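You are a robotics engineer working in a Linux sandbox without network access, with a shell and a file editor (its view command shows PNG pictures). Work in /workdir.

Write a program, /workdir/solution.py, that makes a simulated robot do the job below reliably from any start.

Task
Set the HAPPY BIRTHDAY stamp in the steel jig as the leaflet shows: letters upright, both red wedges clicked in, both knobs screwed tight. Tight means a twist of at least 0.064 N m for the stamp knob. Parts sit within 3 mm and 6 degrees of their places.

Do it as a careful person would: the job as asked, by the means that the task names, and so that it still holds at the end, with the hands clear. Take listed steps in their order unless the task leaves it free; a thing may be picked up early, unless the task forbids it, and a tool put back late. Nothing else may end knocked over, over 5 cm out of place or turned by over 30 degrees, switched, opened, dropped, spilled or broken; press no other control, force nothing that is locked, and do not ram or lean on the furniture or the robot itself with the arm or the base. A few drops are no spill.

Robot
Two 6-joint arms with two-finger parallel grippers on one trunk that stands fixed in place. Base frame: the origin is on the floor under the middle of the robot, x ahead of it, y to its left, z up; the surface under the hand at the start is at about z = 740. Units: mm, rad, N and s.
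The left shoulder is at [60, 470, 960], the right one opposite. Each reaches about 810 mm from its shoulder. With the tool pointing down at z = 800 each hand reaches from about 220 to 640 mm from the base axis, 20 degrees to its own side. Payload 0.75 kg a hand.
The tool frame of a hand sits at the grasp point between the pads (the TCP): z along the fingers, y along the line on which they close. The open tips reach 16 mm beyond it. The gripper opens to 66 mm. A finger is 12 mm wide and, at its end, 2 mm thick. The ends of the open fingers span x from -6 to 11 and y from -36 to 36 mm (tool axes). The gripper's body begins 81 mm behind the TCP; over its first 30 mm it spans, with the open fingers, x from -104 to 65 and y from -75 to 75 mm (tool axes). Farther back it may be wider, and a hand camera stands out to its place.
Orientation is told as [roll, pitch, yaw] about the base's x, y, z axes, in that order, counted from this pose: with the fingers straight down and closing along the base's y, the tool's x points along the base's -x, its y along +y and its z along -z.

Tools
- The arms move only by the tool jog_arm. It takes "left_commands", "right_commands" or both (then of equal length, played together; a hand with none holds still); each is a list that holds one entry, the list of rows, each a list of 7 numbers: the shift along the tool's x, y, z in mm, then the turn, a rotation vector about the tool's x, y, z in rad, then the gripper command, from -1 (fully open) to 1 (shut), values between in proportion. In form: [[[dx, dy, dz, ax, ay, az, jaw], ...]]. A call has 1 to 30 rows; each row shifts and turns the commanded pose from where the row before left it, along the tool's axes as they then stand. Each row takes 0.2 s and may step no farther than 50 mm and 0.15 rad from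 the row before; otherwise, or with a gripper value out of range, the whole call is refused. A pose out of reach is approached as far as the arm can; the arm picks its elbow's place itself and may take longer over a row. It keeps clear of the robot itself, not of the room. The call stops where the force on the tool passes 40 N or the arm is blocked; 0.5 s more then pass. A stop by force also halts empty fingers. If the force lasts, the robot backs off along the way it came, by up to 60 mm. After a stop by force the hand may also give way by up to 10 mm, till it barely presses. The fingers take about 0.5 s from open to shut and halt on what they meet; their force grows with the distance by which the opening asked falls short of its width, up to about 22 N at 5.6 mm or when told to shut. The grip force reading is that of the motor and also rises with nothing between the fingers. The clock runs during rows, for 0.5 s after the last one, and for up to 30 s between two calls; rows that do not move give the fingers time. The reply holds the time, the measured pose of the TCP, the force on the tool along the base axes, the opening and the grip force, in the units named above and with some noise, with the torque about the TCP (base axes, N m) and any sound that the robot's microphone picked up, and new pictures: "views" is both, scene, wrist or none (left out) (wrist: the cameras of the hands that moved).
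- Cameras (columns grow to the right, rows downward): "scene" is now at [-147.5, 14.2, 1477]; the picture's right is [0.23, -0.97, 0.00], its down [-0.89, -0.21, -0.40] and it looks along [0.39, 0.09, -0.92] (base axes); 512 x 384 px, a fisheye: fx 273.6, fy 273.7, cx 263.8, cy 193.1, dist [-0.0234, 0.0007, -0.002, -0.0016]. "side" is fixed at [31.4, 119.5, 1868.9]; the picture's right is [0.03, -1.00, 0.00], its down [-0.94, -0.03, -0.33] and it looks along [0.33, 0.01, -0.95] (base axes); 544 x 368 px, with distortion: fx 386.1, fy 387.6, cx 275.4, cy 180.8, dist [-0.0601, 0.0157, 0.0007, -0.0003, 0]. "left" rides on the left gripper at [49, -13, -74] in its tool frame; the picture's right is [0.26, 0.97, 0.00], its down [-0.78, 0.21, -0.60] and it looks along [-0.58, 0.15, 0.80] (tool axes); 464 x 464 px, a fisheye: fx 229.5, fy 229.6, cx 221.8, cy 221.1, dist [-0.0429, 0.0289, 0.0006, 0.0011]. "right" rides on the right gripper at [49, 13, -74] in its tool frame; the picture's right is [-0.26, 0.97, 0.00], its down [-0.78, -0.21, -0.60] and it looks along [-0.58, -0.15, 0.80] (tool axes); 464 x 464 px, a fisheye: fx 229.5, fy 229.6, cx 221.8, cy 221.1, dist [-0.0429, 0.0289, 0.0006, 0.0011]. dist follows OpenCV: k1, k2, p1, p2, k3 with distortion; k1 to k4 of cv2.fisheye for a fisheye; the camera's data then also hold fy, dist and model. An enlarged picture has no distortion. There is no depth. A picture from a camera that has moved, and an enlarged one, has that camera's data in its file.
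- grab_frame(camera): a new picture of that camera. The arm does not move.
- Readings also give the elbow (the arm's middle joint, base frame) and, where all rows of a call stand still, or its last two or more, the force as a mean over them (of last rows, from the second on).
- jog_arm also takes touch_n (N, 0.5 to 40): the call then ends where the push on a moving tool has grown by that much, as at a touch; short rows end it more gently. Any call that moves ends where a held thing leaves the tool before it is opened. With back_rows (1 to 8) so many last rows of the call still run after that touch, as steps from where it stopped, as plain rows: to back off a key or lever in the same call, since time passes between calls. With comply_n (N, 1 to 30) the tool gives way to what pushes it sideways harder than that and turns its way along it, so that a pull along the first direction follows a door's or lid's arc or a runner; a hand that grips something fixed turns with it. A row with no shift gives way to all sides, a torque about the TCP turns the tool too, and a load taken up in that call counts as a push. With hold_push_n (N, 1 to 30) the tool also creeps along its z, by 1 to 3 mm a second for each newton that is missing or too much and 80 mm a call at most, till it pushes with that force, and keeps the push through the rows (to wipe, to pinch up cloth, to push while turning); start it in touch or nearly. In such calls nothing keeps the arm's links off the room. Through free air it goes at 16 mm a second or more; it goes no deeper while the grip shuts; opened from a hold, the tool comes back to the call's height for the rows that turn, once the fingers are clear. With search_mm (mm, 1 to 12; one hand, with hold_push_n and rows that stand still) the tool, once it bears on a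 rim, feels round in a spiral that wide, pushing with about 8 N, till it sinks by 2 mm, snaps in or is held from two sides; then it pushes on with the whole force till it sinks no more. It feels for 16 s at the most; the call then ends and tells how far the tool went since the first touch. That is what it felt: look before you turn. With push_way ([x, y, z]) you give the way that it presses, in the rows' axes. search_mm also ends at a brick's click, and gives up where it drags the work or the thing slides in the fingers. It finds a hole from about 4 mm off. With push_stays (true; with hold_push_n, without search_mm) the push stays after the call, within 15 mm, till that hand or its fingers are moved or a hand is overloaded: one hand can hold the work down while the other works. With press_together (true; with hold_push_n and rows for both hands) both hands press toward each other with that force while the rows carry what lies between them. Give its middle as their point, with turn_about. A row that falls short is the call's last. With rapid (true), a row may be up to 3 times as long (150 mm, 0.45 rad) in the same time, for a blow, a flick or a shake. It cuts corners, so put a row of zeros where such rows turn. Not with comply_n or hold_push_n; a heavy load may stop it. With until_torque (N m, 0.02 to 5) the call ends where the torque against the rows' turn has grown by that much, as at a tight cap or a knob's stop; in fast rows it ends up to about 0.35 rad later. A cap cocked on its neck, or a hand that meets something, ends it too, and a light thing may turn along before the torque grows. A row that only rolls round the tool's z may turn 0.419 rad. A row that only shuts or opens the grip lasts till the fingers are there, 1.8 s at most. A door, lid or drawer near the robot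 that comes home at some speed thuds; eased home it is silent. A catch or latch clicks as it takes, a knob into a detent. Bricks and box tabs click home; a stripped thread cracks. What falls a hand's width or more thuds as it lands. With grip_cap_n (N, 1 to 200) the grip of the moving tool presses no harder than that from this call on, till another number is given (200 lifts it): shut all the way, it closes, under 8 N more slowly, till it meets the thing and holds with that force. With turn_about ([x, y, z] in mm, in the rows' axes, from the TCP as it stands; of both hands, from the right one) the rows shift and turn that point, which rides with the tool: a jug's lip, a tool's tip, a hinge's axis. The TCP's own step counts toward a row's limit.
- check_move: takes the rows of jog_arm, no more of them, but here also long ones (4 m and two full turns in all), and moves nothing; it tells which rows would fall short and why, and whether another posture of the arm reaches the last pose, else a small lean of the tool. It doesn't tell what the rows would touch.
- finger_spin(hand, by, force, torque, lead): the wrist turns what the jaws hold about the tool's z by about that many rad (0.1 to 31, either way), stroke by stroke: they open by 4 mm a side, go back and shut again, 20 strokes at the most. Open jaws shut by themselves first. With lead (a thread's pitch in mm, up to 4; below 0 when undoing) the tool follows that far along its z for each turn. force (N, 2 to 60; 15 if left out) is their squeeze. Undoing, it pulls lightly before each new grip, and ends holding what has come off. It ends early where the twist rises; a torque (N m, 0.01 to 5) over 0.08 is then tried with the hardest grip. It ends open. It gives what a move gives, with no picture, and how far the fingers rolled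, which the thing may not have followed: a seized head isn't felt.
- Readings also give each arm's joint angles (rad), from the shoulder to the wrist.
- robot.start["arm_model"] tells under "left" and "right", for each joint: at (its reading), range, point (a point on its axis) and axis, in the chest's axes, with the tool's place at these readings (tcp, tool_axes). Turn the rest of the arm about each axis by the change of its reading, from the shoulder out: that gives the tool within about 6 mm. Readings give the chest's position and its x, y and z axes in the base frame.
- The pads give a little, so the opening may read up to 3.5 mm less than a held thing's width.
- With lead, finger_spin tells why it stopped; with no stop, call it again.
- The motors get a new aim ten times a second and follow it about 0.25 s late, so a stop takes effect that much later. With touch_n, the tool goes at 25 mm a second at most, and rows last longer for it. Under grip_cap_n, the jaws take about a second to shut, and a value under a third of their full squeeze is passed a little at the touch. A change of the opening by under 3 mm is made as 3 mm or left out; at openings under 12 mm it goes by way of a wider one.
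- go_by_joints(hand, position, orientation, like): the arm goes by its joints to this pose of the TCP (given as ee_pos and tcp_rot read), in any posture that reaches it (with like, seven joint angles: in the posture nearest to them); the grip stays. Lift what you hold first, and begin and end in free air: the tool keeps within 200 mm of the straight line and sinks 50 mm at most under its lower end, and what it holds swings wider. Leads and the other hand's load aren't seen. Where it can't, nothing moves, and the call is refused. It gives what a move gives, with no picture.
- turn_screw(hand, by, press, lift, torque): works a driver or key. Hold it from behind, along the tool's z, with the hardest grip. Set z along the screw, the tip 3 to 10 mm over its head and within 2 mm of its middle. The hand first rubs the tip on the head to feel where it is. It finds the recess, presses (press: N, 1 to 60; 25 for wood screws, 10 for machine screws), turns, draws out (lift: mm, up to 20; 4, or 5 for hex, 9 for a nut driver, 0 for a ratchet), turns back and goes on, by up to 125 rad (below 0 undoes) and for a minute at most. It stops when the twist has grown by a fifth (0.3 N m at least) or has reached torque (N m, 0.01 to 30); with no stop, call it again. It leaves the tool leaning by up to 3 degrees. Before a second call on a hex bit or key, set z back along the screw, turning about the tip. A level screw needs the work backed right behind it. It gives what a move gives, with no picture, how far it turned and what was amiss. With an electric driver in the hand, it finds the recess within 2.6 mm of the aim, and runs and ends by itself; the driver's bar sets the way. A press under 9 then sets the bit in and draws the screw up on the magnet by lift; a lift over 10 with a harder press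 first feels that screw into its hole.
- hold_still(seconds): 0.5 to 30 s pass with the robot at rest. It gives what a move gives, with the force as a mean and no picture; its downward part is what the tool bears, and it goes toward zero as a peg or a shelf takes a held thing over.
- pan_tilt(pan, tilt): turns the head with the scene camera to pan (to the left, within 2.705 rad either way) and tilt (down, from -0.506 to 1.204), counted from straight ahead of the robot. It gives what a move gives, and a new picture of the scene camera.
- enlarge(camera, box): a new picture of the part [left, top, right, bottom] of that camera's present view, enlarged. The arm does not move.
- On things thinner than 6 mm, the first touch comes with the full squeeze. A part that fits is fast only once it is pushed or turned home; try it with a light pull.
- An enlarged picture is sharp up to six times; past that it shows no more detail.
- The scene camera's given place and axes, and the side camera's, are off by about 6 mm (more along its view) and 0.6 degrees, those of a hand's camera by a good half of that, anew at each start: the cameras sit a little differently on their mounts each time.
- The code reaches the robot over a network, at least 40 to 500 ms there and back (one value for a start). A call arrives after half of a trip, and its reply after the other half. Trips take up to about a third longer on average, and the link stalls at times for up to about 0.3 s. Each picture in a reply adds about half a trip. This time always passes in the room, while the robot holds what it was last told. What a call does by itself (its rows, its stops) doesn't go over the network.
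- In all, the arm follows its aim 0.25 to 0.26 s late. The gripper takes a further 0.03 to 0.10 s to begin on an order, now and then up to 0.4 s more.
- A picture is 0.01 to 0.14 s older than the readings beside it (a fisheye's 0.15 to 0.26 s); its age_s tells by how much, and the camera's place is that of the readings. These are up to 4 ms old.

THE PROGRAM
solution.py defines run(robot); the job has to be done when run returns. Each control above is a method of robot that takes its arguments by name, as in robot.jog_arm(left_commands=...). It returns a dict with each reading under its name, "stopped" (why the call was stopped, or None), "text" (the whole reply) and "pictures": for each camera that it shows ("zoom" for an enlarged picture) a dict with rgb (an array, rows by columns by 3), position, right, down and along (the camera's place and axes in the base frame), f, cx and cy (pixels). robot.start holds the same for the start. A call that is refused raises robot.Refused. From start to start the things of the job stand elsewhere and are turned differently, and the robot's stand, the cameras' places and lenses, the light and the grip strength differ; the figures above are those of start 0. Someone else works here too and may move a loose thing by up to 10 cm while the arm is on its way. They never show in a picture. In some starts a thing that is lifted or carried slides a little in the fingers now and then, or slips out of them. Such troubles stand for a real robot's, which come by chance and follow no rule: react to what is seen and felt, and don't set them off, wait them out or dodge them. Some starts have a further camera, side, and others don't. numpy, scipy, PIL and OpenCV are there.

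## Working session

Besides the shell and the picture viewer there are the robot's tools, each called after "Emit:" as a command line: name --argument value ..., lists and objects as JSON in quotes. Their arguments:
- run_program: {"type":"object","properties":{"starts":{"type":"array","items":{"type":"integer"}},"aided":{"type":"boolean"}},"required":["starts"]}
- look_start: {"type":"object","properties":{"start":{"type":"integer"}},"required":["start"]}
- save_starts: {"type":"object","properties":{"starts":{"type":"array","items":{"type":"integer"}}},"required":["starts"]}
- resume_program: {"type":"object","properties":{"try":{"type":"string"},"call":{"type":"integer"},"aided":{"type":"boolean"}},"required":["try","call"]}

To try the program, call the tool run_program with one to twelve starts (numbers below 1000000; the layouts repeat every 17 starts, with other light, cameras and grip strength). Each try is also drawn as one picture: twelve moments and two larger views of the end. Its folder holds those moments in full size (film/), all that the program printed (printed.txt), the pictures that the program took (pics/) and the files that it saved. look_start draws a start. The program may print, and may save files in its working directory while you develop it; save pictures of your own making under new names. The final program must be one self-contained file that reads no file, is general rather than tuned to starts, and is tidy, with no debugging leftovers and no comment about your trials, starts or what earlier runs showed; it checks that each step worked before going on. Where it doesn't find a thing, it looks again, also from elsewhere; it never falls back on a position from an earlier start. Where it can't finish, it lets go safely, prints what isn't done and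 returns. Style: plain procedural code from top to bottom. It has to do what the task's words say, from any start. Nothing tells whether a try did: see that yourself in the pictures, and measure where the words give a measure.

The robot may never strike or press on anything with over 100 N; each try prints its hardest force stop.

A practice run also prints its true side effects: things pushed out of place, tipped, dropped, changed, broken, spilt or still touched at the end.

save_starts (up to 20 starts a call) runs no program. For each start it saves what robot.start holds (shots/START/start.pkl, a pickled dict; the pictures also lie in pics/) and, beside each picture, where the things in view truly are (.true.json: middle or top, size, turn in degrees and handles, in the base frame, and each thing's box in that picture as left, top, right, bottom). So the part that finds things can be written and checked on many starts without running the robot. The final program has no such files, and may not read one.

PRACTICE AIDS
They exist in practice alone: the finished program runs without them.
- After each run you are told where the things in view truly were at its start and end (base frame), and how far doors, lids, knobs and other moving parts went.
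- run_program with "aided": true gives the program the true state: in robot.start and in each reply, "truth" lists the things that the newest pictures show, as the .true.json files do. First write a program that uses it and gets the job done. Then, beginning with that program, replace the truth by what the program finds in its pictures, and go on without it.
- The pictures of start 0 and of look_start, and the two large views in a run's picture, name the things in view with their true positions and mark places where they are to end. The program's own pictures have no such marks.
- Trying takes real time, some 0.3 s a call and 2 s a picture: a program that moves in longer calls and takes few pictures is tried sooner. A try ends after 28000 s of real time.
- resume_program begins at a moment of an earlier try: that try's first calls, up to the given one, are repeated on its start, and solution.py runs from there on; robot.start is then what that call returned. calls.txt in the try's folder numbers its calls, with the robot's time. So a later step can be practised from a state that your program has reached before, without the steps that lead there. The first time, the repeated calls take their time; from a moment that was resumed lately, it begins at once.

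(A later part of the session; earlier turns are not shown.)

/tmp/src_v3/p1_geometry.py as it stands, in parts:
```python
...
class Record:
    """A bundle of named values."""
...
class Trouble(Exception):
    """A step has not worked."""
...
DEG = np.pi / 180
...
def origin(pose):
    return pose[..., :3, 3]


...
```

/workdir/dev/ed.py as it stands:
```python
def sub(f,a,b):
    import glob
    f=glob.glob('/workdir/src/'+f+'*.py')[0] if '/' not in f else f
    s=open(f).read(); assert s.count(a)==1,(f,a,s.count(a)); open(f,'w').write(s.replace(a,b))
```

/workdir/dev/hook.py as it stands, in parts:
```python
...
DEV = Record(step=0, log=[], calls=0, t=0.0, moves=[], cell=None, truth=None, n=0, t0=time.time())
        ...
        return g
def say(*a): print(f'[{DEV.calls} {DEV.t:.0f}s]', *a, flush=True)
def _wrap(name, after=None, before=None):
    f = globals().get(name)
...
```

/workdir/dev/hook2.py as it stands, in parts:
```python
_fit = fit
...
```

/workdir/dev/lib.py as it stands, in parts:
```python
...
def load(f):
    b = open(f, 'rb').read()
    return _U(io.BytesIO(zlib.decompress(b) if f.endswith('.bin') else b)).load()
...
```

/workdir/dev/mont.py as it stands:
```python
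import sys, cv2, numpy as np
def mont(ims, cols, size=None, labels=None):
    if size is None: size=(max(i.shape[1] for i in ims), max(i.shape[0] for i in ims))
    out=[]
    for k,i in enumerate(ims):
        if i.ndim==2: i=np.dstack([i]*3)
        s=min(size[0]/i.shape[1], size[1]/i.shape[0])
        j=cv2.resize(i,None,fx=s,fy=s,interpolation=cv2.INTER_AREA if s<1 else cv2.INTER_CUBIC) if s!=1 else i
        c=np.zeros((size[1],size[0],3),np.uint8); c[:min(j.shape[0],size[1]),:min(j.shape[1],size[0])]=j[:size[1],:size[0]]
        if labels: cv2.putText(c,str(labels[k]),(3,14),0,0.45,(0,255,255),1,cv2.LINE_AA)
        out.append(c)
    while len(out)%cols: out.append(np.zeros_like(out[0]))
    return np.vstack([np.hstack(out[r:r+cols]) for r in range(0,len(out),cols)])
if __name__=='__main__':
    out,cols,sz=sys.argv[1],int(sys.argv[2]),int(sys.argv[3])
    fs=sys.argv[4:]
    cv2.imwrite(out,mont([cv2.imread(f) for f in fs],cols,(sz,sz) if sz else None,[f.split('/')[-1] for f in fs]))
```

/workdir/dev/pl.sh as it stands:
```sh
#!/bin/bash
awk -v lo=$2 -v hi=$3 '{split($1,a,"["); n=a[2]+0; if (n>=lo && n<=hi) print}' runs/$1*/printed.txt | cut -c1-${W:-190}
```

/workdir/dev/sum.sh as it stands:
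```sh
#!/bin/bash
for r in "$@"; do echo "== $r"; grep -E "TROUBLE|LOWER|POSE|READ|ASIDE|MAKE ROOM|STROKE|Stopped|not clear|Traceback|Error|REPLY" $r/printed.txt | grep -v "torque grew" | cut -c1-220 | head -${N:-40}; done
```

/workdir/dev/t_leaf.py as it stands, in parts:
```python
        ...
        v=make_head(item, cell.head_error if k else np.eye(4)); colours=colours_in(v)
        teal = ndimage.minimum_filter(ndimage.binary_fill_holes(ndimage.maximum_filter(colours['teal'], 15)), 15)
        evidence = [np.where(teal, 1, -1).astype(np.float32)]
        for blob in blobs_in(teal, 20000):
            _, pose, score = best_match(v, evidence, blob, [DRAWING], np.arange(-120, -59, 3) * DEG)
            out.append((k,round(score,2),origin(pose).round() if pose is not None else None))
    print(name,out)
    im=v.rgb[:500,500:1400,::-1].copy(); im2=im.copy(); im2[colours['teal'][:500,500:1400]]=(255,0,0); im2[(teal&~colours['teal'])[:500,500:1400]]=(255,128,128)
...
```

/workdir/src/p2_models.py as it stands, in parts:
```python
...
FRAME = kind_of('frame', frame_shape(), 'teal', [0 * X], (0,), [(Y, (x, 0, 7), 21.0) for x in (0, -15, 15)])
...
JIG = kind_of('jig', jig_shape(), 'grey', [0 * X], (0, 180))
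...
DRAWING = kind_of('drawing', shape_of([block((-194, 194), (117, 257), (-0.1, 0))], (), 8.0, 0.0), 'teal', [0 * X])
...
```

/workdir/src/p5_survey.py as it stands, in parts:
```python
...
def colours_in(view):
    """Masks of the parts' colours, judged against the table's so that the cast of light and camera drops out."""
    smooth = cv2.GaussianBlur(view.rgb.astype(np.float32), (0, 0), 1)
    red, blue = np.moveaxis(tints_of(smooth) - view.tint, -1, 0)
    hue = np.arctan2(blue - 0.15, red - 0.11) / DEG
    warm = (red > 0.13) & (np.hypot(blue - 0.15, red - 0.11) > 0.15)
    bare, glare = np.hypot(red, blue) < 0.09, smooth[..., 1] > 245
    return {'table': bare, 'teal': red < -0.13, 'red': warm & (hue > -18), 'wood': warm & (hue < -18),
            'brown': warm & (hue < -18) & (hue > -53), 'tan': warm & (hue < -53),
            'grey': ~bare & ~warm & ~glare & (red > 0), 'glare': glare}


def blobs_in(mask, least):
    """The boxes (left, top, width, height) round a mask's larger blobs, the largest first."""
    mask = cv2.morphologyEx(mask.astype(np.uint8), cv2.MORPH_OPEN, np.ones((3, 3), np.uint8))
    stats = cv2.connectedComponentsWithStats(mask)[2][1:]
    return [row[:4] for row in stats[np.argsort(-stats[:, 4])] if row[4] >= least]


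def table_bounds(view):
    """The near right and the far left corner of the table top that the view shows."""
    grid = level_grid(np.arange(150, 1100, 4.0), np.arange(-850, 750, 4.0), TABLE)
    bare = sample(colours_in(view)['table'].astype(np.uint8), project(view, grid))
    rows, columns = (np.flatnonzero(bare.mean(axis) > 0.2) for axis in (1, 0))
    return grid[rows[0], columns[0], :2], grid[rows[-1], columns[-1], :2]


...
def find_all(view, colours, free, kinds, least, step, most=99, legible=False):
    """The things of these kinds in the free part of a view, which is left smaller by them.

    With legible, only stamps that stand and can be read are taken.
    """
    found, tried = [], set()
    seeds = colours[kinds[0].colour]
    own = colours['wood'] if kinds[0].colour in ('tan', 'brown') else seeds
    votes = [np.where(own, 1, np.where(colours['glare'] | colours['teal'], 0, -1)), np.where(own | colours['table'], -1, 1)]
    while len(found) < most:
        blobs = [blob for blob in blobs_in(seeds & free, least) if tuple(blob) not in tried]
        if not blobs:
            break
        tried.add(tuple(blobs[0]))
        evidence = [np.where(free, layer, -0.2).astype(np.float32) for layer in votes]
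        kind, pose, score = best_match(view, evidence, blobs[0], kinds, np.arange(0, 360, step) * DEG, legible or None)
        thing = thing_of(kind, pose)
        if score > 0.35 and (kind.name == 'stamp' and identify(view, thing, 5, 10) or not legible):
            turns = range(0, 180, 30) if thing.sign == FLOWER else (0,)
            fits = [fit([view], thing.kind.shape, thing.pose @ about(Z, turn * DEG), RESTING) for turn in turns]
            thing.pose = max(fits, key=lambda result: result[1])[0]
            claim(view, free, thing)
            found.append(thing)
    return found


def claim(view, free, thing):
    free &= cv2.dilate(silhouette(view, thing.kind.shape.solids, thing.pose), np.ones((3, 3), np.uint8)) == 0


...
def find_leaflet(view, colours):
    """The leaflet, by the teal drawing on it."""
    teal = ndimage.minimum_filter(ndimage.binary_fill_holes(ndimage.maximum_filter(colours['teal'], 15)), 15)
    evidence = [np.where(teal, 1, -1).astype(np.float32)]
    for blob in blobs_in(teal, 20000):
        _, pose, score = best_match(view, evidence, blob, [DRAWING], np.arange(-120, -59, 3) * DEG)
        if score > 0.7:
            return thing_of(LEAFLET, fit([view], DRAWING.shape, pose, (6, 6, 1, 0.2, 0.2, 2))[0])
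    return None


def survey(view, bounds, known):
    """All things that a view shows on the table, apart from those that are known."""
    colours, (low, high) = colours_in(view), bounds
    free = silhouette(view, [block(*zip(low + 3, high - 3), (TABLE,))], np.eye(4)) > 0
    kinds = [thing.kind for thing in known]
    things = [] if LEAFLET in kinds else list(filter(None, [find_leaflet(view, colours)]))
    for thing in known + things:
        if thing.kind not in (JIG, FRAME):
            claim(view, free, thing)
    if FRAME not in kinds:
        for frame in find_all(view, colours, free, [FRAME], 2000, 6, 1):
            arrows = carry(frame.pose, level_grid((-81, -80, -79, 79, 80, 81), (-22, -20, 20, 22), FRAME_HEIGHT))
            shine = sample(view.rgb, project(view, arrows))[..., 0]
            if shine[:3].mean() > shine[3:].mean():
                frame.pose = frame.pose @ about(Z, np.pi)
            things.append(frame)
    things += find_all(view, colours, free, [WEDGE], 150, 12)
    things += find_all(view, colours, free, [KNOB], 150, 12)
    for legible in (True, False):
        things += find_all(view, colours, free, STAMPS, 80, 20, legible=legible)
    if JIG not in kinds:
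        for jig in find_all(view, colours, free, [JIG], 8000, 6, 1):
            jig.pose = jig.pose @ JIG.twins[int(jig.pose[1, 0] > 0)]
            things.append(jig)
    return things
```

View /tmp/m.png

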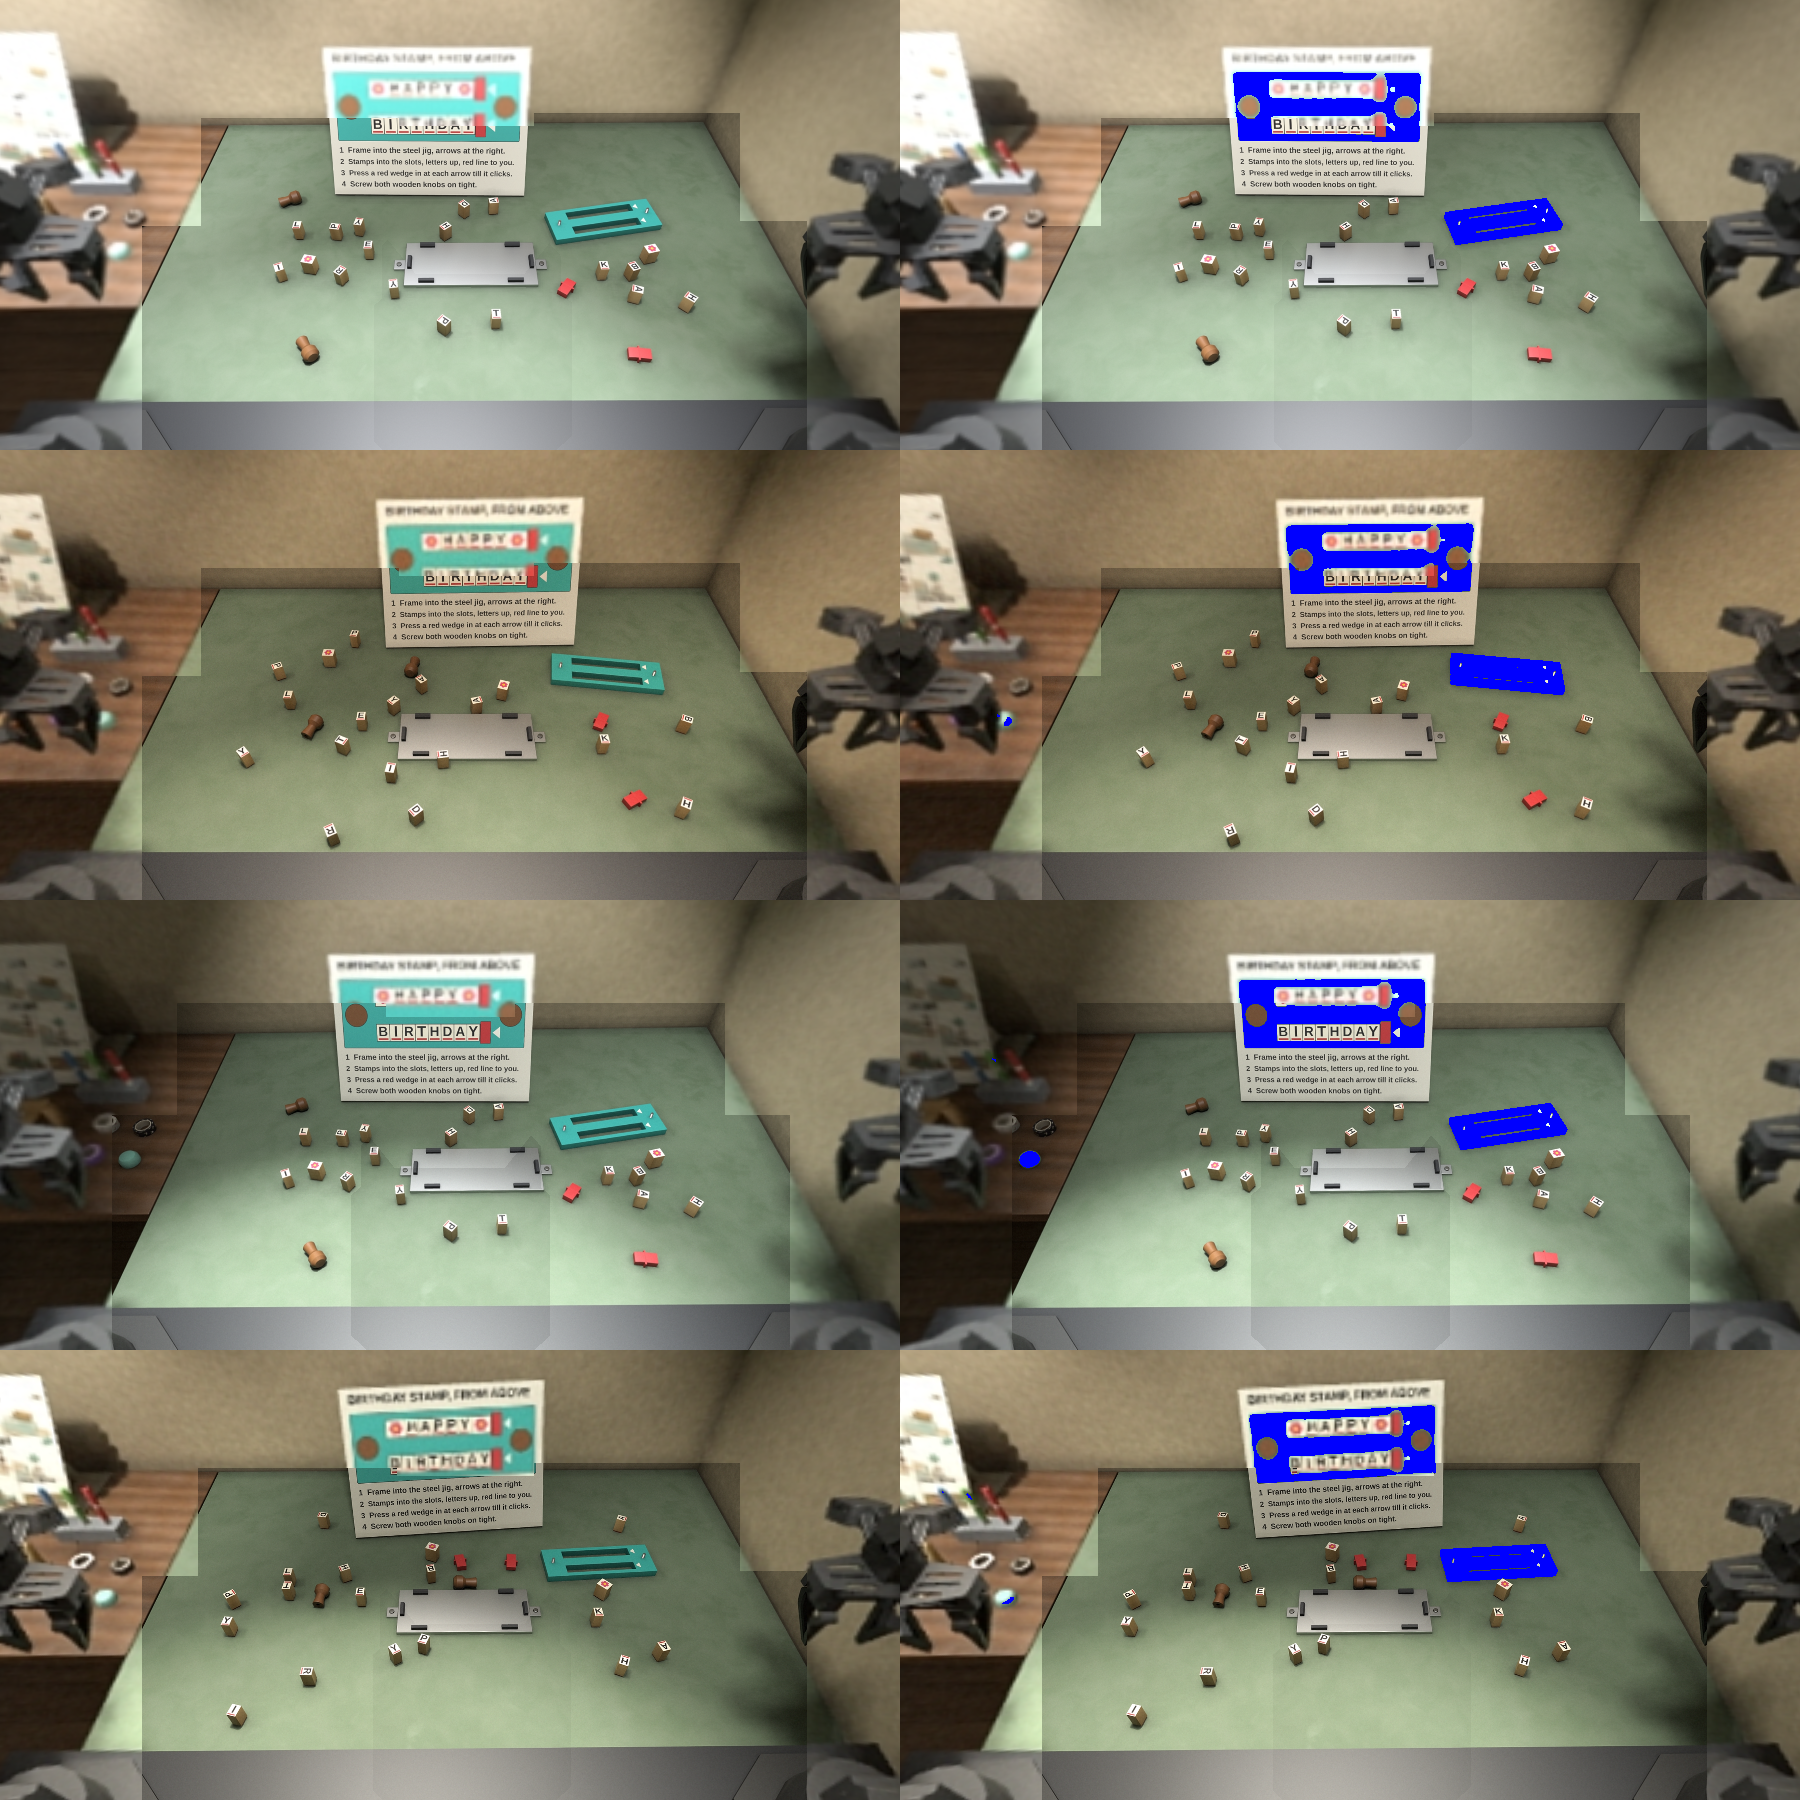

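```bash
cd /workdir; cat dev/ed.py; python3 - <<'E'
exec(open('dev/ed.py').read())
sub('p5','''    teal = ndimage.minimum_filter(ndimage.binary_fill_holes(ndimage.maximum_filter(colours['teal'], 15)), 15)
    evidence = [np.where(teal, 1, -1).astype(np.float32)]
    for blob in blobs_in(teal, 20000):
        _, pose, score = best_match(view, evidence, blob, [DRAWING], np.arange(-120, -59, 3) * DEG)
        if score > 0.7:
''','''    teal = ndimage.binary_closing(ndimage.binary_opening(colours['teal'], iterations=2), iterations=5)
    outlines = cv2.findContours(teal.astype(np.uint8), cv2.RETR_EXTERNAL, cv2.CHAIN_APPROX_SIMPLE)[0]
    for hull in sorted(map(cv2.convexHull, outlines), key=cv2.contourArea)[:-3:-1]:
        evidence = cv2.fillConvexPoly(np.full(teal.shape, -1, np.float32), hull, 1)
        _, pose, score = best_match(view, [evidence], np.array(cv2.boundingRect(hull)), [DRAWING],
                                    np.arange(-120, -59, 3) * DEG)
        if score > 0.6:
''')
E
cat > dev/t_leaf4.py <<'E'
exec(open('/workdir/dev/lib.py').read())
H=pickle.load(open('/tmp/heads.pkl','rb'))
_bm=best_match; _fit=fit; LOG=[]
def best_match(view,ev,blob,kinds,*a):
    r=_bm(view,ev,blob,kinds,*a)
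    if kinds[0] in (JIG,FRAME,DRAWING): LOG.append('%s %.2f'%(kinds[0].name,r[2]))
    return r
def fit(views,shape,*a):
    r=_fit(views,shape,*a)
    if shape in (JIG.shape,FRAME.shape,DRAWING.shape): LOG.append('sh %.2f %s'%(r[1],origin(r[0])[:2].round()))
    return r
names=list(H)[int(sys.argv[1])::2]
for name in names:
    v=Record(**H[name]); LOG.clear(); t=time.time()
    things=survey(v,table_bounds(v),[])
    print(name,' '.join(LOG),Counter(t.kind.name for t in things).values(),'%.0f'%(time.time()-t),flush=True)
E
(timeout 560 python3 dev/t_leaf4.py 0 > /tmp/a0.txt 2>&1 &  timeout 560 python3 dev/t_leaf4.py 1 > /tmp/a1.txt 2>&1; wait); cat /tmp/a0.txt /tmp/a1.txt | sort | sed 's/dict_values//'
```

```text
def sub(f,a,b):
    import glob
    f=glob.glob('/workdir/src/'+f+'*.py')[0] if '/' not in f else f
    s=open(f).read(); assert s.count(a)==1,(f,a,s.count(a)); open(f,'w').write(s.replace(a,b))
007_start0 drawing 1.00 sh 0.91 [663. -75.] frame 0.95 sh 0.87 [ 594. -192.] jig 0.90 sh 0.82 [457. -41.] ([1, 1, 2, 2, 18, 1]) 8
007_start13 drawing 0.97 sh 0.74 [685.  66.] frame 0.93 sh 0.90 [ 541. -277.] jig 0.90 sh 0.73 [439. -26.] ([1, 1, 2, 2, 18, 1]) 8
007_start3 drawing 0.99 sh 0.58 [699. -70.] frame 0.96 sh 0.85 [ 611. -333.] jig 0.88 sh 0.71 [444. -36.] ([1, 1, 2, 2, 18, 1]) 8
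008_start17 drawing 1.00 sh 0.84 [651. -71.] frame 0.96 sh 0.90 [ 583. -189.] jig 0.91 sh 0.81 [446. -37.] ([1, 1, 2, 2, 18, 1]) 8
008_start18 drawing 0.90 sh 0.43 [680.   1.] frame 0.81 sh 0.69 [ 692. -388.] jig 0.84 sh 0.66 [445. -29.] ([1, 1, 2, 2, 18, 1]) 9
008_start19 drawing 0.99 sh 0.69 [705.   2.] frame 0.92 sh 0.90 [295. -60.] jig 0.93 sh 0.69 [463. -27.] ([1, 1, 2, 2, 18, 1]) 9
008_start20 drawing 0.99 sh 0.57 [718. -58.] frame 0.96 sh 0.82 [ 620. -326.] jig 0.92 sh 0.62 [452. -26.] ([1, 1, 2, 2, 18, 1]) 8
008_start21 drawing 0.98 sh 0.56 [690. -64.] frame 0.86 sh 0.95 [ 558. -491.] jig 0.89 sh 0.68 [444. -83.] ([1, 1, 2, 2, 18, 1]) 8
008_start22 drawing 1.00 sh 0.52 [ 710. -169.] frame 0.95 sh 0.85 [ 567. -340.] jig 0.94 sh 0.56 [479. -34.] ([1, 1, 2, 2, 18, 1]) 8
008_start23 drawing 0.90 sh 0.44 [650.   1.] frame 0.82 sh 0.71 [ 559. -347.] jig 0.60 sh 0.65 [436. -35.] ([1, 1, 2, 2, 18, 1]) 8
008_start24 drawing 0.92 sh 0.48 [686.  32.] frame 0.91 sh 0.92 [ 604. -327.] jig 0.82 sh 0.56 [489. -51.] ([1, 1, 2, 2, 18, 1]) 8
008_start25 drawing 0.99 sh 0.68 [693. -75.] frame 0.95 sh 0.83 [ 749. -457.] jig 0.59 sh 0.75 [ 460. -128.] ([1, 1, 2, 2, 18, 1]) 8
009_start26 drawing 1.00 sh 0.44 [757.  -9.] frame 0.92 sh 0.82 [ 643. -324.] jig 0.92 sh 0.64 [512. -36.] ([1, 1, 2, 2, 18, 1]) 8
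009_start27 drawing 0.98 sh 0.63 [657. -29.] frame 0.92 sh 0.90 [ 567. -232.] jig 0.87 sh 0.74 [448. -30.] ([1, 1, 2, 2, 18, 1]) 8
009_start28 drawing 0.99 sh 0.62 [703. -47.] frame 0.89 sh 0.88 [ 698. -399.] jig 0.86 sh 0.70 [513. -72.] ([1, 1, 2, 2, 18, 1]) 8
009_start29 drawing 0.89 sh 0.39 [670.  50.] frame 0.75 sh 0.83 [289. -75.] jig 0.81 sh 0.70 [436. -26.] ([1, 1, 2, 2, 18, 1]) 7
009_start30 drawing 0.98 sh 0.62 [692.  57.] frame 0.92 sh 0.91 [ 551. -286.] jig 0.88 sh 0.70 [447. -35.] ([1, 1, 2, 2, 18, 1]) 8
009_start31 drawing 0.95 sh 0.72 [660. -29.] frame 0.88 sh 0.91 [ 622. -349.] jig 0.87 sh 0.75 [456. -33.] ([1, 1, 2, 2, 18, 1]) 8
009_start32 drawing 1.00 sh 0.78 [692. -61.] frame 0.89 sh 0.92 [ 620. -261.] jig 0.90 sh 0.69 [470. -31.] ([1, 1, 2, 2, 18, 1]) 8
009_start33 drawing 0.95 sh 0.46 [736. -36.] frame 0.94 sh 0.92 [ 710. -352.] jig 0.88 sh 0.71 [494. -91.] ([1, 1, 2, 2, 18, 1]) 8
023_start101 drawing 1.00 sh 0.38 [757. -33.] frame 0.91 sh 0.92 [ 719. -349.] jig 0.89 sh 0.71 [509. -86.] ([1, 1, 2, 2, 18, 1]) 8
023_start102 drawing 0.97 sh 0.37 [669. -64.] frame 0.96 sh 0.86 [ 598. -180.] jig 0.89 sh 0.78 [462. -30.] ([1, 1, 2, 2, 18, 1]) 8
023_start103 drawing 0.99 sh 0.43 [703.  -6.] frame 0.93 sh 0.82 [ 718. -410.] jig 0.92 sh 0.62 [459. -42.] ([1, 1, 2, 2, 18, 1]) 8
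023_start104 drawing 0.99 sh 0.55 [689.   6.] frame 0.84 sh 0.95 [288. -55.] jig 0.91 sh 0.73 [454. -21.] ([1, 1, 2, 2, 18, 1]) 7
025_start101 drawing 1.00 sh 0.40 [757. -33.] frame 0.91 sh 0.92 [ 719. -349.] jig 0.89 sh 0.71 [509. -86.] ([1, 1, 2, 2, 18, 1]) 7
025_start102 drawing 0.97 sh 0.37 [669. -64.] frame 0.96 sh 0.86 [ 598. -180.] jig 0.89 sh 0.79 [462. -30.] ([1, 1, 2, 2, 18, 1]) 8
025_start103 drawing 0.99 sh 0.43 [703.  -6.] frame 0.93 sh 0.82 [ 718. -410.] jig 0.92 sh 0.62 [459. -42.] ([1, 1, 2, 2, 18, 1]) 7
025_start104 drawing 0.99 sh 0.55 [689.   5.] frame 0.84 sh 0.95 [288. -55.] jig 0.91 sh 0.77 [454. -21.] ([1, 1, 2, 2, 18, 1]) 8
026_start105 drawing 0.95 sh 0.48 [705. -66.] frame 0.92 sh 0.85 [ 611. -325.] jig 0.86 sh 0.74 [449. -30.] ([1, 1, 2, 2, 18, 1]) 7
026_start106 drawing 1.00 sh 0.45 [705. -58.] frame 0.88 sh 0.96 [ 564. -498.] jig 0.94 sh 0.65 [448. -84.] ([1, 1, 2, 2, 18, 1]) 8
026_start107 drawing 0.99 sh 0.32 [ 685. -180.] frame 0.90 sh 0.86 [ 551. -349.] jig 0.92 sh 0.65 [454. -46.] ([1, 1, 2, 2, 18, 1]) 8
026_start108 drawing 0.98 sh 0.45 [689.  -6.] frame 0.95 sh 0.75 [ 580. -351.] jig 0.91 sh 0.67 [458. -33.] ([1, 1, 2, 2, 18, 1]) 8
026_start109 drawing 0.97 sh 0.45 [707.  47.] frame 0.94 sh 0.93 [ 618. -319.] jig 0.89 sh 0.72 [503. -39.] ([1, 1, 2, 2, 18, 1]) 7
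026_start110 drawing 0.99 sh 0.61 [707. -85.] frame 0.95 sh 0.76 [ 771. -463.] jig 0.90 sh 0.76 [ 477. -137.] ([1, 1, 2, 2, 18, 1]) 8
026_start111 drawing 1.00 sh 0.42 [755.   4.] frame 0.94 sh 0.94 [ 642. -315.] jig 0.92 sh 0.70 [509. -27.] ([1, 1, 2, 2, 18, 1]) 7
026_start112 drawing 1.00 sh 0.46 [683. -38.] frame 0.97 sh 0.93 [ 586. -240.] jig 0.89 sh 0.64 [464. -34.] ([1, 1, 2, 2, 18, 1]) 7
```

```bash
cd /workdir; cat > dev/t_jig.py <<'E'
exec(open('/workdir/dev/lib.py').read())
H=pickle.load(open('/tmp/heads.pkl','rb'))
ims=[]
for name in ['008_start23','008_start25','009_start29','008_start24','008_start18','026_start109']:
    v=Record(**H[name]); c=colours_in(v)
    s=np.s_[400:680,720:1280]
    im=v.rgb[s][...,::-1].copy(); im2=im.copy(); im2[c['grey'][s]]=(255,0,0); im2[c['glare'][s]]=(0,255,255); im2[c['table'][s]]=(0,128,0); im2[c['wood'][s]]=(0,100,200); im2[c['red'][s]]=(0,0,255); im2[c['teal'][s]]=(200,200,0)
    ims.append(np.hstack([im,im2]))
    print(name,v.tint)
cv2.imwrite('/tmp/m.png',np.vstack(ims))
E
python3 dev/t_jig.py
```

```text
008_start23 [-0.1  -0.18]
008_start25 [-0.03 -0.22]
009_start29 [-0.09 -0.23]
008_start24 [-0.12 -0.17]
008_start18 [-0.1 -0.2]
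026_start109 [-0.11 -0.15]
```

View /tmp/m.png

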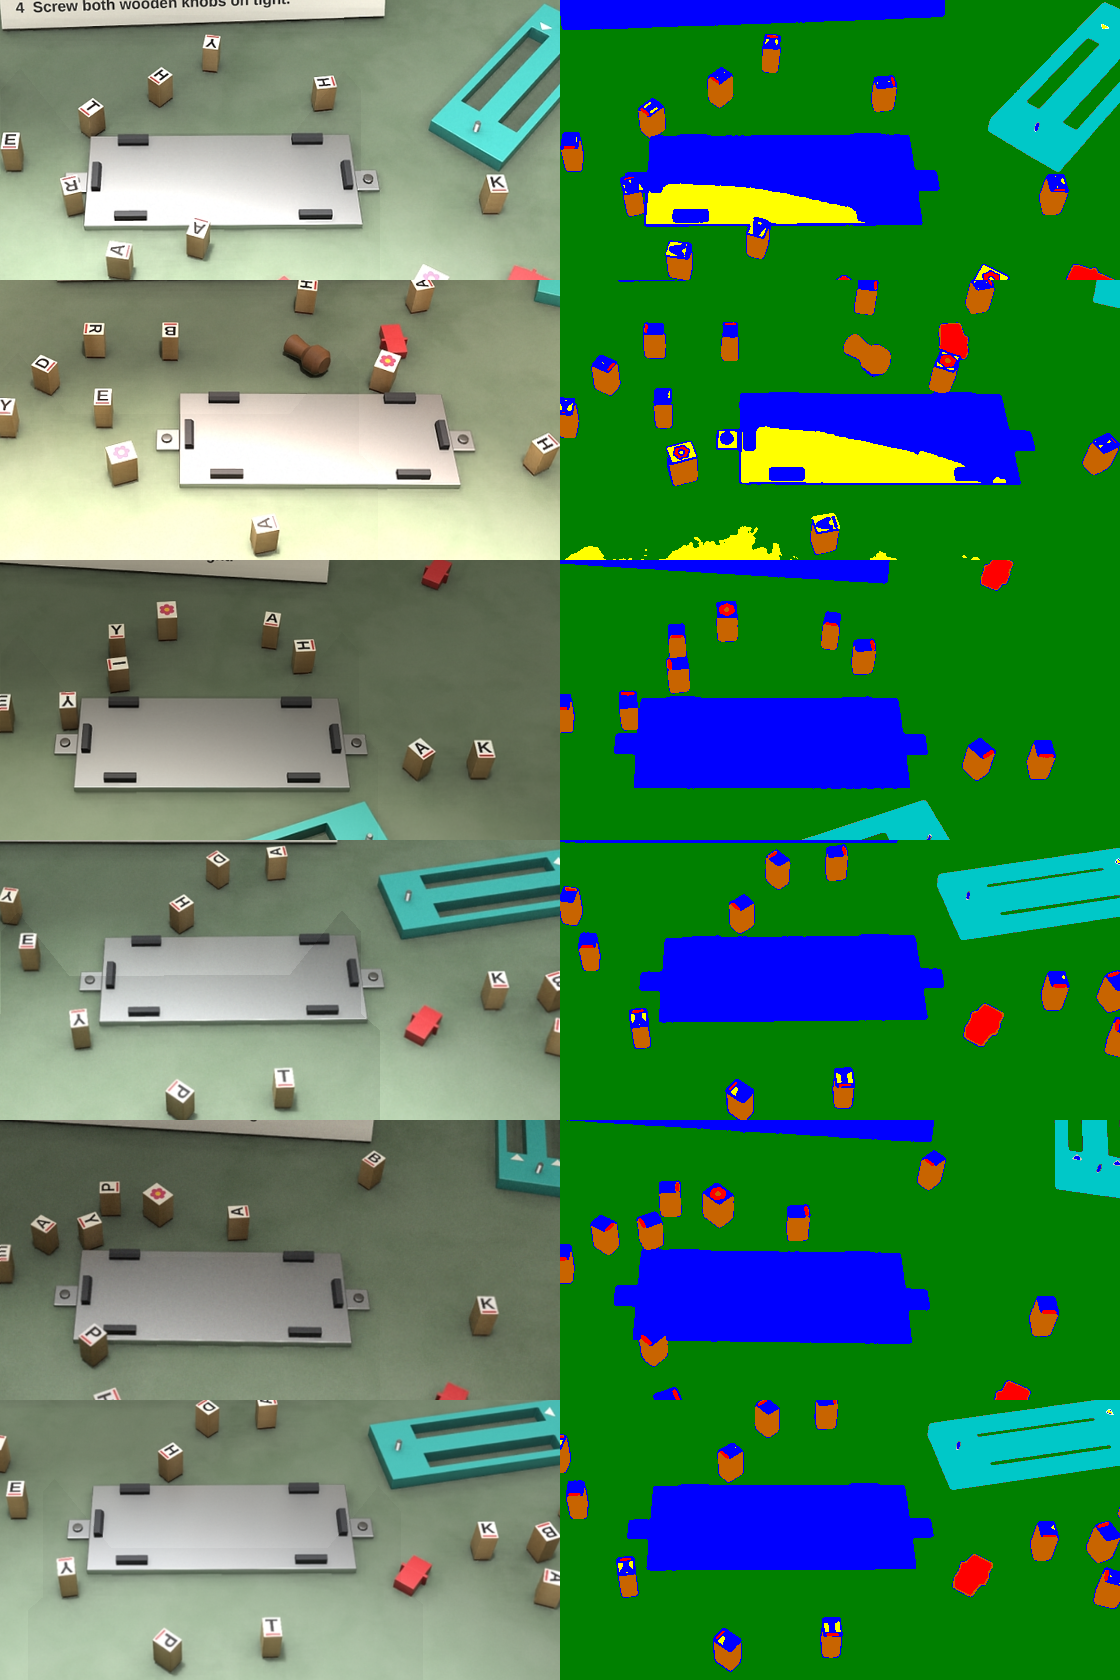

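```bash
cd /workdir; python3 - <<'E'
exec(open('dev/ed.py').read())
sub('p5',"""            'grey': ~bare & ~warm & ~glare & (red > 0), 'glare': glare}""",
"""            'grey': np.where(glare, smooth[..., 2] > 225, ~bare & ~warm & (red > 0)), 'glare': glare}""")
sub('p5',"""            thing.pose = max(fits, key=lambda result: result[1])[0]
            claim(view, free, thing)
            found.append(thing)
""","""            thing.pose, share = max(fits, key=lambda result: result[1])
            if share > 0.4 or kind is not JIG:
                claim(view, free, thing)
                found.append(thing)
""")
sub('p5',"""2))[0])
    return None
""","""2))[0])
    raise Trouble('the leaflet is not found')
""")
sub('p5',"list(filter(None, [find_leaflet(view, colours)]))","[find_leaflet(view, colours)]")
sub('/workdir/dev/hook.py',"def say(*a): print(f'[{DEV.calls} {DEV.t:.0f}s]', *a, flush=True)",
"""def say(*a):
    with open('say.txt', 'a') as f: print(f'[{DEV.calls} {DEV.t:.0f}s]', *a, file=f)""")
E
sed -i 's#\$r/printed.txt#$(ls $r/say.txt $r/printed.txt 2>/dev/null | head -2)#; s/grep -E "TROUBLE/grep -hE "TROUBLE/' dev/sum.sh
sed -i 's#runs/$1\*/printed.txt#$(ls runs/$1*/say.txt 2>/dev/null || ls runs/$1*/printed.txt)#' dev/pl.sh
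cat dev/sum.sh dev/pl.sh; dev/sum.sh runs/026_start11[01]; dev/pl.sh 026_start111 850 875
```

```text
#!/bin/bash
for r in "$@"; do echo "== $r"; grep -hE "TROUBLE|LOWER|POSE|READ|ASIDE|MAKE ROOM|STROKE|Stopped|not clear|Traceback|Error|REPLY" $(ls $r/say.txt $r/printed.txt 2>/dev/null | head -2) | grep -v "torque grew" | cut -c1-220 | head -${N:-40}; done
#!/bin/bash
awk -v lo=$2 -v hi=$3 '{split($1,a,"["); n=a[2]+0; if (n>=lo && n<=hi) print}' $(ls runs/$1*/say.txt 2>/dev/null || ls runs/$1*/printed.txt) | cut -c1-${W:-190}
== runs/026_start110
[89 215s]   LOWER 0 [ 1.3   0.02 -0.33] [-0.29  0.34 -0.04]
[584 1208s] TROUBLE the stamp does not sit in its place 
[596 1230s]   POSE stamp share 0.64 [ 433.03 -162.88  767.6 ] was [ 433.98 -161.43  766.02] axes z [ 0.18 -0.04  0.98] cpu 34
[596 1230s]   READ D 0.11 [ 0.18 -0.04  0.98]
[775 1623s] REPLY jog_arm {} None ['heard: snap']
[830 1739s] REPLY jog_arm {} None ['heard: snap']
[857 1795s] STROKE right 30 0.0
[1038 2288s] STROKE right 30 0.0
== runs/026_start111
[69 147s]   MAKE ROOM wedge None
[131 273s]   LOWER 0 [-0.98  1.73  5.66] [0.92 0.02 0.13]
[133 277s]   LOWER 2 [-0.03  0.5   1.68] [0.37 0.34 0.06]
[844 1563s] REPLY jog_arm {} None ['heard: snap']
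[850 1580s] TROUBLE the wedge lies the other way round 
[867 1608s] TROUBLE the right hand does not get where it is sent 
[950 1754s] REPLY jog_arm {} None ['heard: snap']
[981 1802s] STROKE left 21 4.999999999999918
[1276 2393s] STROKE right 30 0.0
[850 1580s]   fit r wedge share 0.75 [0.1  0.17 0.85] [ 1.33 -0.07  0.61] z 7.4 w 65.8
[850 1580s]   fit r wedge share 0.77 [ 0.16 -0.08  0.92] [0.96 0.33 0.23] z 8.2 w 65.8
[850 1580s] TROUBLE the wedge lies the other way round 
[858 1587s] survey {'leaflet': 0, 'jig': 0, 'frame': 0, 'wedge': 1, 'knob': 2} EKL []
[858 1587s] PLAN wedge None [ 651. -139.] ('right', 'tilt 40', np.float64(19.5), 4.5, True, array([479., -98.]), 5.5)
[860 1597s]   fit r wedge share 0.64 [ 0.36 -0.03 -0.34] [ 1.22 -1.3  -0.2 ] z 8.2 w 65.8
[867 1608s] TROUBLE the right hand does not get where it is sent 
```

```bash
cd /workdir; dev/pl.sh 026_start111 840 960 | head -70; cat dev/t_log.py; python3 dev/t_log.py runs/026_start111 858 872; ls runs/026_start111/v085* runs/026_start111/v086* runs/026_start111/v08[78]*
```

```text
[843 1562s] PRESS 5 [ 0.43 -0.66 -0.39] [-16.3, -13.5, 7.3] [ 0.03 -0.08 -0.15]
[844 1563s] REPLY jog_arm {} None ['heard: snap']
[844 1563s] PRESS 9 [ 0.22 -1.19  0.81] [-8.8, -5.8, 11.0] [-0.07 -0.03 -0.15]
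[847 1569s] STEP 20 set_wedge -21.0
[847 1569s] PLAN wedge None [ 612. -135.] ('right', 'tilt 25', np.float64(19.5), 4.5, False, array([ 339., -206.]), 12.1)
[850 1580s]   fit r wedge share 0.75 [0.1  0.17 0.85] [ 1.33 -0.07  0.61] z 7.4 w 65.8
[850 1580s]   fit r wedge share 0.77 [ 0.16 -0.08  0.92] [0.96 0.33 0.23] z 8.2 w 65.8
[850 1580s] TROUBLE the wedge lies the other way round 
[858 1587s] survey {'leaflet': 0, 'jig': 0, 'frame': 0, 'wedge': 1, 'knob': 2} EKL []
[858 1587s] PLAN wedge None [ 651. -139.] ('right', 'tilt 40', np.float64(19.5), 4.5, True, array([479., -98.]), 5.5)
[860 1597s]   fit r wedge share 0.64 [ 0.36 -0.03 -0.34] [ 1.22 -1.3  -0.2 ] z 8.2 w 65.8
[867 1608s] TROUBLE the right hand does not get where it is sent 
[879 1621s] survey {'leaflet': 0, 'jig': 0, 'frame': 0, 'wedge': 1, 'knob': 2} EKL []
[879 1621s] PLAN wedge None [ 612. -135.] ('right', 'tilt 25', np.float64(19.5), 4.5, False, array([ 354., -193.]), 12.6)
[881 1632s]   fit r wedge share 0.92 [1.15 0.36 0.82] [-0.16  0.12  0.3 ] z 7.4 w 65.8
[881 1632s]   fit r wedge share 0.71 [ 0.93 -0.09  0.98] [-0.92 -0.5  -0.12] z 8.5 w 65.8
[887 1642s]     settle 4 [-1.29 -0.19  0.98] [ 0.17 -0.01  0.18]
[895 1652s]     settle 8 [-0.95 -0.75 -1.8 ] [-0.28  0.24 -0.17]
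[898 1656s]   fit r wedgeH share 0.98 [0.69 0.47 1.53] [-0.3   0.59 -0.15] z 57.3 w 18.4
[900 1663s]   fit r wedgeH share 0.97 [0.12 0.03 0.41] [-0.25 -0.16  0.17] z 62.3 w 18.4
[907 1676s] PLAN wedge None [ 354. -193.] ('right', 'tilt 45', np.float64(19.5), 4.5, True, array([479., -98.]), 6.7)
[910 1684s]   fit r wedge share 0.90 [ 0.87 -0.49  0.13] [-0.48 -0.   -0.01] z 6.8 w 66.0
[910 1684s]   fit r wedge share 0.57 [ 2.29 -1.77 -0.1 ] [-0.97 -0.59  0.13] z 6.1 w 66.0
[917 1696s]   fit r wedgeH share 0.91 [-2.42  0.04  1.42] [ 0.06 -0.42  0.74] z 58.4 w 18.4
[919 1701s]   fit r wedgeH share 0.88 [-0.93  0.19  2.11] [ 0.36  2.46 -0.47] z 52.6 w 18.4
[919 1701s]   fit r frame share 0.81 [-0.05  0.41 -1.35] [-0.14 -0.36  0.14] z 6.7 w 18.4
[922 1704s]   fit r wedgeH share 0.83 [ 0.64  0.21 -1.11] [ 0.12  0.56 -0.44] z 34.1 w 18.4
[922 1704s]   fit r frame share 0.87 [-0.04  0.54 -1.15] [-0.09  0.08  0.13] z 6.9 w 18.4
[925 1711s]     glide 3 miss [-3.57 -1.13 -9.63] [-0.7   0.77  0.15] [-13.1, -8.2, 12.6]
[926 1713s]     glide 1 miss [0.81 1.27 2.24] [-0.01 -0.5   0.28] [0.8, 1.0, -7.5]
[927 1713s]   fit r wedgeH share 0.85 [-0.27 -0.11  0.16] [-0.03 -0.22 -0.12] z 34.5 w 18.4
[927 1713s]   fit r frame share 0.92 [-0.57  0.59 -0.9 ] [-0.03 -0.31 -0.04] z 7.2 w 18.4
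[929 1715s]   fit r wedgeH share 0.80 [ 0.24  0.08 -0.13] [-0.12 -0.1   0.1 ] z 33.6 w 18.4
[929 1715s]   fit r frame share 0.78 [-0.18  0.71 -1.07] [-0.1   0.05 -0.06] z 7.0 w 18.4
[932 1722s]     glide 3 miss [-0.48  0.55  0.13] [ 0.05  0.   -0.14] [-11.8, -6.3, 3.7]
[933 1723s]     glide 1 miss [-1.39  0.88 -2.67] [ 0.16  0.09 -0.01] [-9.9, -6.4, 6.3]
[940 1739s]   fit r frame share 0.75 [-0.92  0.76 -0.69] [-0.16 -0.36  0.25] z 7.4 w 66.0
[940 1739s]   fit r wedge share 0.65 [0.92 0.55 0.61] [-0.05  0.24 -0.07] z 9.0 w 66.0
[940 1739s]   IN FRAME [0.84 0.53 0.61] [-0.05  0.24 -0.07]
[946 1748s]     settle 4 [-0.28 -1.01 -0.36] [-0.1   0.22  0.01]
[948 1751s] PRESS 5 [-0.09 -0.48 -0.25] [1.0, 1.6, 11.3] [-0.32  0.28 -0.17]
[949 1753s] PRESS 9 [ 0.12 -0.22 -0.06] [-0.5, -0.2, 14.4] [-0.1   0.21 -0.05]
[950 1754s] REPLY jog_arm {} None ['heard: snap']
[950 1754s] PRESS 13 [ 0.15 -0.66  1.05] [6.3, 5.3, 18.9] [-0.25  0.14 -0.05]
[953 1760s] STEP 21 set_knob -96.0
[953 1760s] PLAN knob None [289. -50.] ('right', 'tilt 41', np.float64(28.0), 4.5, True, array([500.,  62.]), 3.2)
[953 1760s] PLAN knob None [512. 250.] ('left', 'tilt 4', np.float64(28.0), 4.5, False, array([357.,  73.]), 5.5)
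[955 1764s]   fit r knob share 0.86 [-0.45  0.34 -0.3 ] [-1.12 -1.63 -0.19] z 10.8 w 65.8
exec(open('dev/lib.py').read())
np.set_printoptions(precision=1)
L=pickle.load(open(sys.argv[1]+'/log.pkl','rb')); lo,hi=int(sys.argv[2]),int(sys.argv[3])
prev=None
for c,name,kw,r in L:
    if lo<=c<=hi and name=='jog_arm':
        n='right' if 'right_commands' in kw else 'left'
        rows=np.array(kw[n+'_commands'][0]); T=np.eye(4)
        for row in rows: T=T@rigid(row[:3],row[3:6])
        R=read_tool(prev,n) if prev else np.eye(4)
        print(c,r['time_s'],n[0],len(rows),'aim+',R[:3,:3]@origin(T),'moved',origin(read_tool(r,n))-origin(R),'z',r[n+'_ee_pos'][2],'F',r[n+'_ft_force'],'w',r[n+'_width'],r['stopped'] or '', {k:v for k,v in kw.items() if 'comm' not in k} or '')
    prev=r
859 1597.0 r 28 aim+ [ 361.4  344.1 -195. ] moved [ 355.5  338.9 -203. ] z 798.2 F [-13.9, -11.0, 3.9] w 65.8  
861 1599.0 r 4 aim+ [0. 0. 0.] moved [ 0.3  0.3 -0.5] z 797.7 F [-12.5, -11.6, 2.8] w 28.8  
862 1601.5 r 9 aim+ [  4.4   2.8 -23.6] moved [  4.3   3.4 -25.6] z 772.1 F [-11.6, -9.8, 6.0] w 28.8  
863 1602.9 r 3 aim+ [-0.2 -3.8 -9.1] moved [ 1.  -0.1 -7.5] z 764.6 F [-10.0, -7.3, 3.8] w 28.8  
864 1604.4 r 4 aim+ [ 0.4  1.5 -6.1] moved [ 0.1  0.6 -5.3] z 759.3 F [-10.9, -6.1, 9.4] w 28.8  
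865 1605.7 r 3 aim+ [-4.  -2.6 -6.6] moved [0.7 0.3 0.7] z 760.0 F [-1.3, 2.2, 13.2] w 28.8  
866 1607.0 r 3 aim+ [-1.5 -3.  -4.2] moved [-0.2 -2.5 -1.3] z 758.7 F [-3.0, -2.2, 10.6] w 28.8  
867 1608.2 r 3 aim+ [-1.5  2.9 -2. ] moved [0.3 2.  1.7] z 760.4 F [7.7, 5.4, 16.5] w 28.8  
868 1609.5 r 3 aim+ [ 6.2  3.5 19.6] moved [-0.3  0.5  0.5] z 760.9 F [-0.5, -0.8, 4.8] w 28.8  
869 1611.0 r 4 aim+ [0. 0. 0.] moved [0. 0. 0.] z 760.9 F [-0.8, -0.7, 5.3] w 28.8  
870 1613.3 r 8 aim+ [ 0.9  1.  59. ] moved [-2.8 -1.3 35.9] z 796.8 F [11.4, 8.8, -7.8] w 28.8  
871 1615.0 r 4 aim+ [0. 0. 0.] moved [-0.1 -0.1  0.3] z 797.1 F [13.3, 10.7, -6.5] w 65.8  
872 1621.3 r 28 aim+ [-356.9 -342.7  196.1] moved [-359.6 -344.6  204.1] z 1001.2 F [-0.1, -0.6, 2.7] w 65.8  
runs/026_start111/v0850_219_wedge.jpg
runs/026_start111/v0850_220_wedge.jpg
runs/026_start111/v0858_221_survey.jpg
runs/026_start111/v0860_222_wedge.jpg
runs/026_start111/v0879_223_survey.jpg
runs/026_start111/v0881_224_wedge.jpg
runs/026_start111/v0881_225_wedge.jpg
```

```bash
cd /workdir; for r in runs/025* runs/026*; do grep -E "fit . wedge share" $r/printed.txt | awk '{c=$1; if (c==p) printf "%s/%s ", s, $7; p=c; s=$7}'; echo $r; done; python3 dev/mont.py /tmp/m.png 3 600 runs/026_start111/v0850_219_wedge.jpg runs/026_start111/v0850_220_wedge.jpg runs/026_start111/v0881_224_wedge.jpg
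```

```text
0.90/0.67 0.78/0.65 runs/025_start101
0.84/0.58 0.94/0.67 0.88/0.56 runs/025_start102
0.87/0.58 0.93/0.58 runs/025_start103
0.93/0.68 0.91/0.70 0.99/0.57 0.87/0.57 runs/025_start104
0.98/0.64 0.80/0.55 runs/026_start105
0.85/0.57 0.66/0.57 runs/026_start106
0.77/0.57 0.86/0.71 0.77/0.54 runs/026_start107
0.83/0.57 0.93/0.56 runs/026_start108
runs/026_start109
0.92/0.60 1.00/0.60 0.86/0.64 0.88/0.54 runs/026_start110
0.86/0.66 0.75/0.57 0.75/0.77 0.92/0.71 0.90/0.57 runs/026_start111
0.95/0.68 0.86/0.76 runs/026_start112
```

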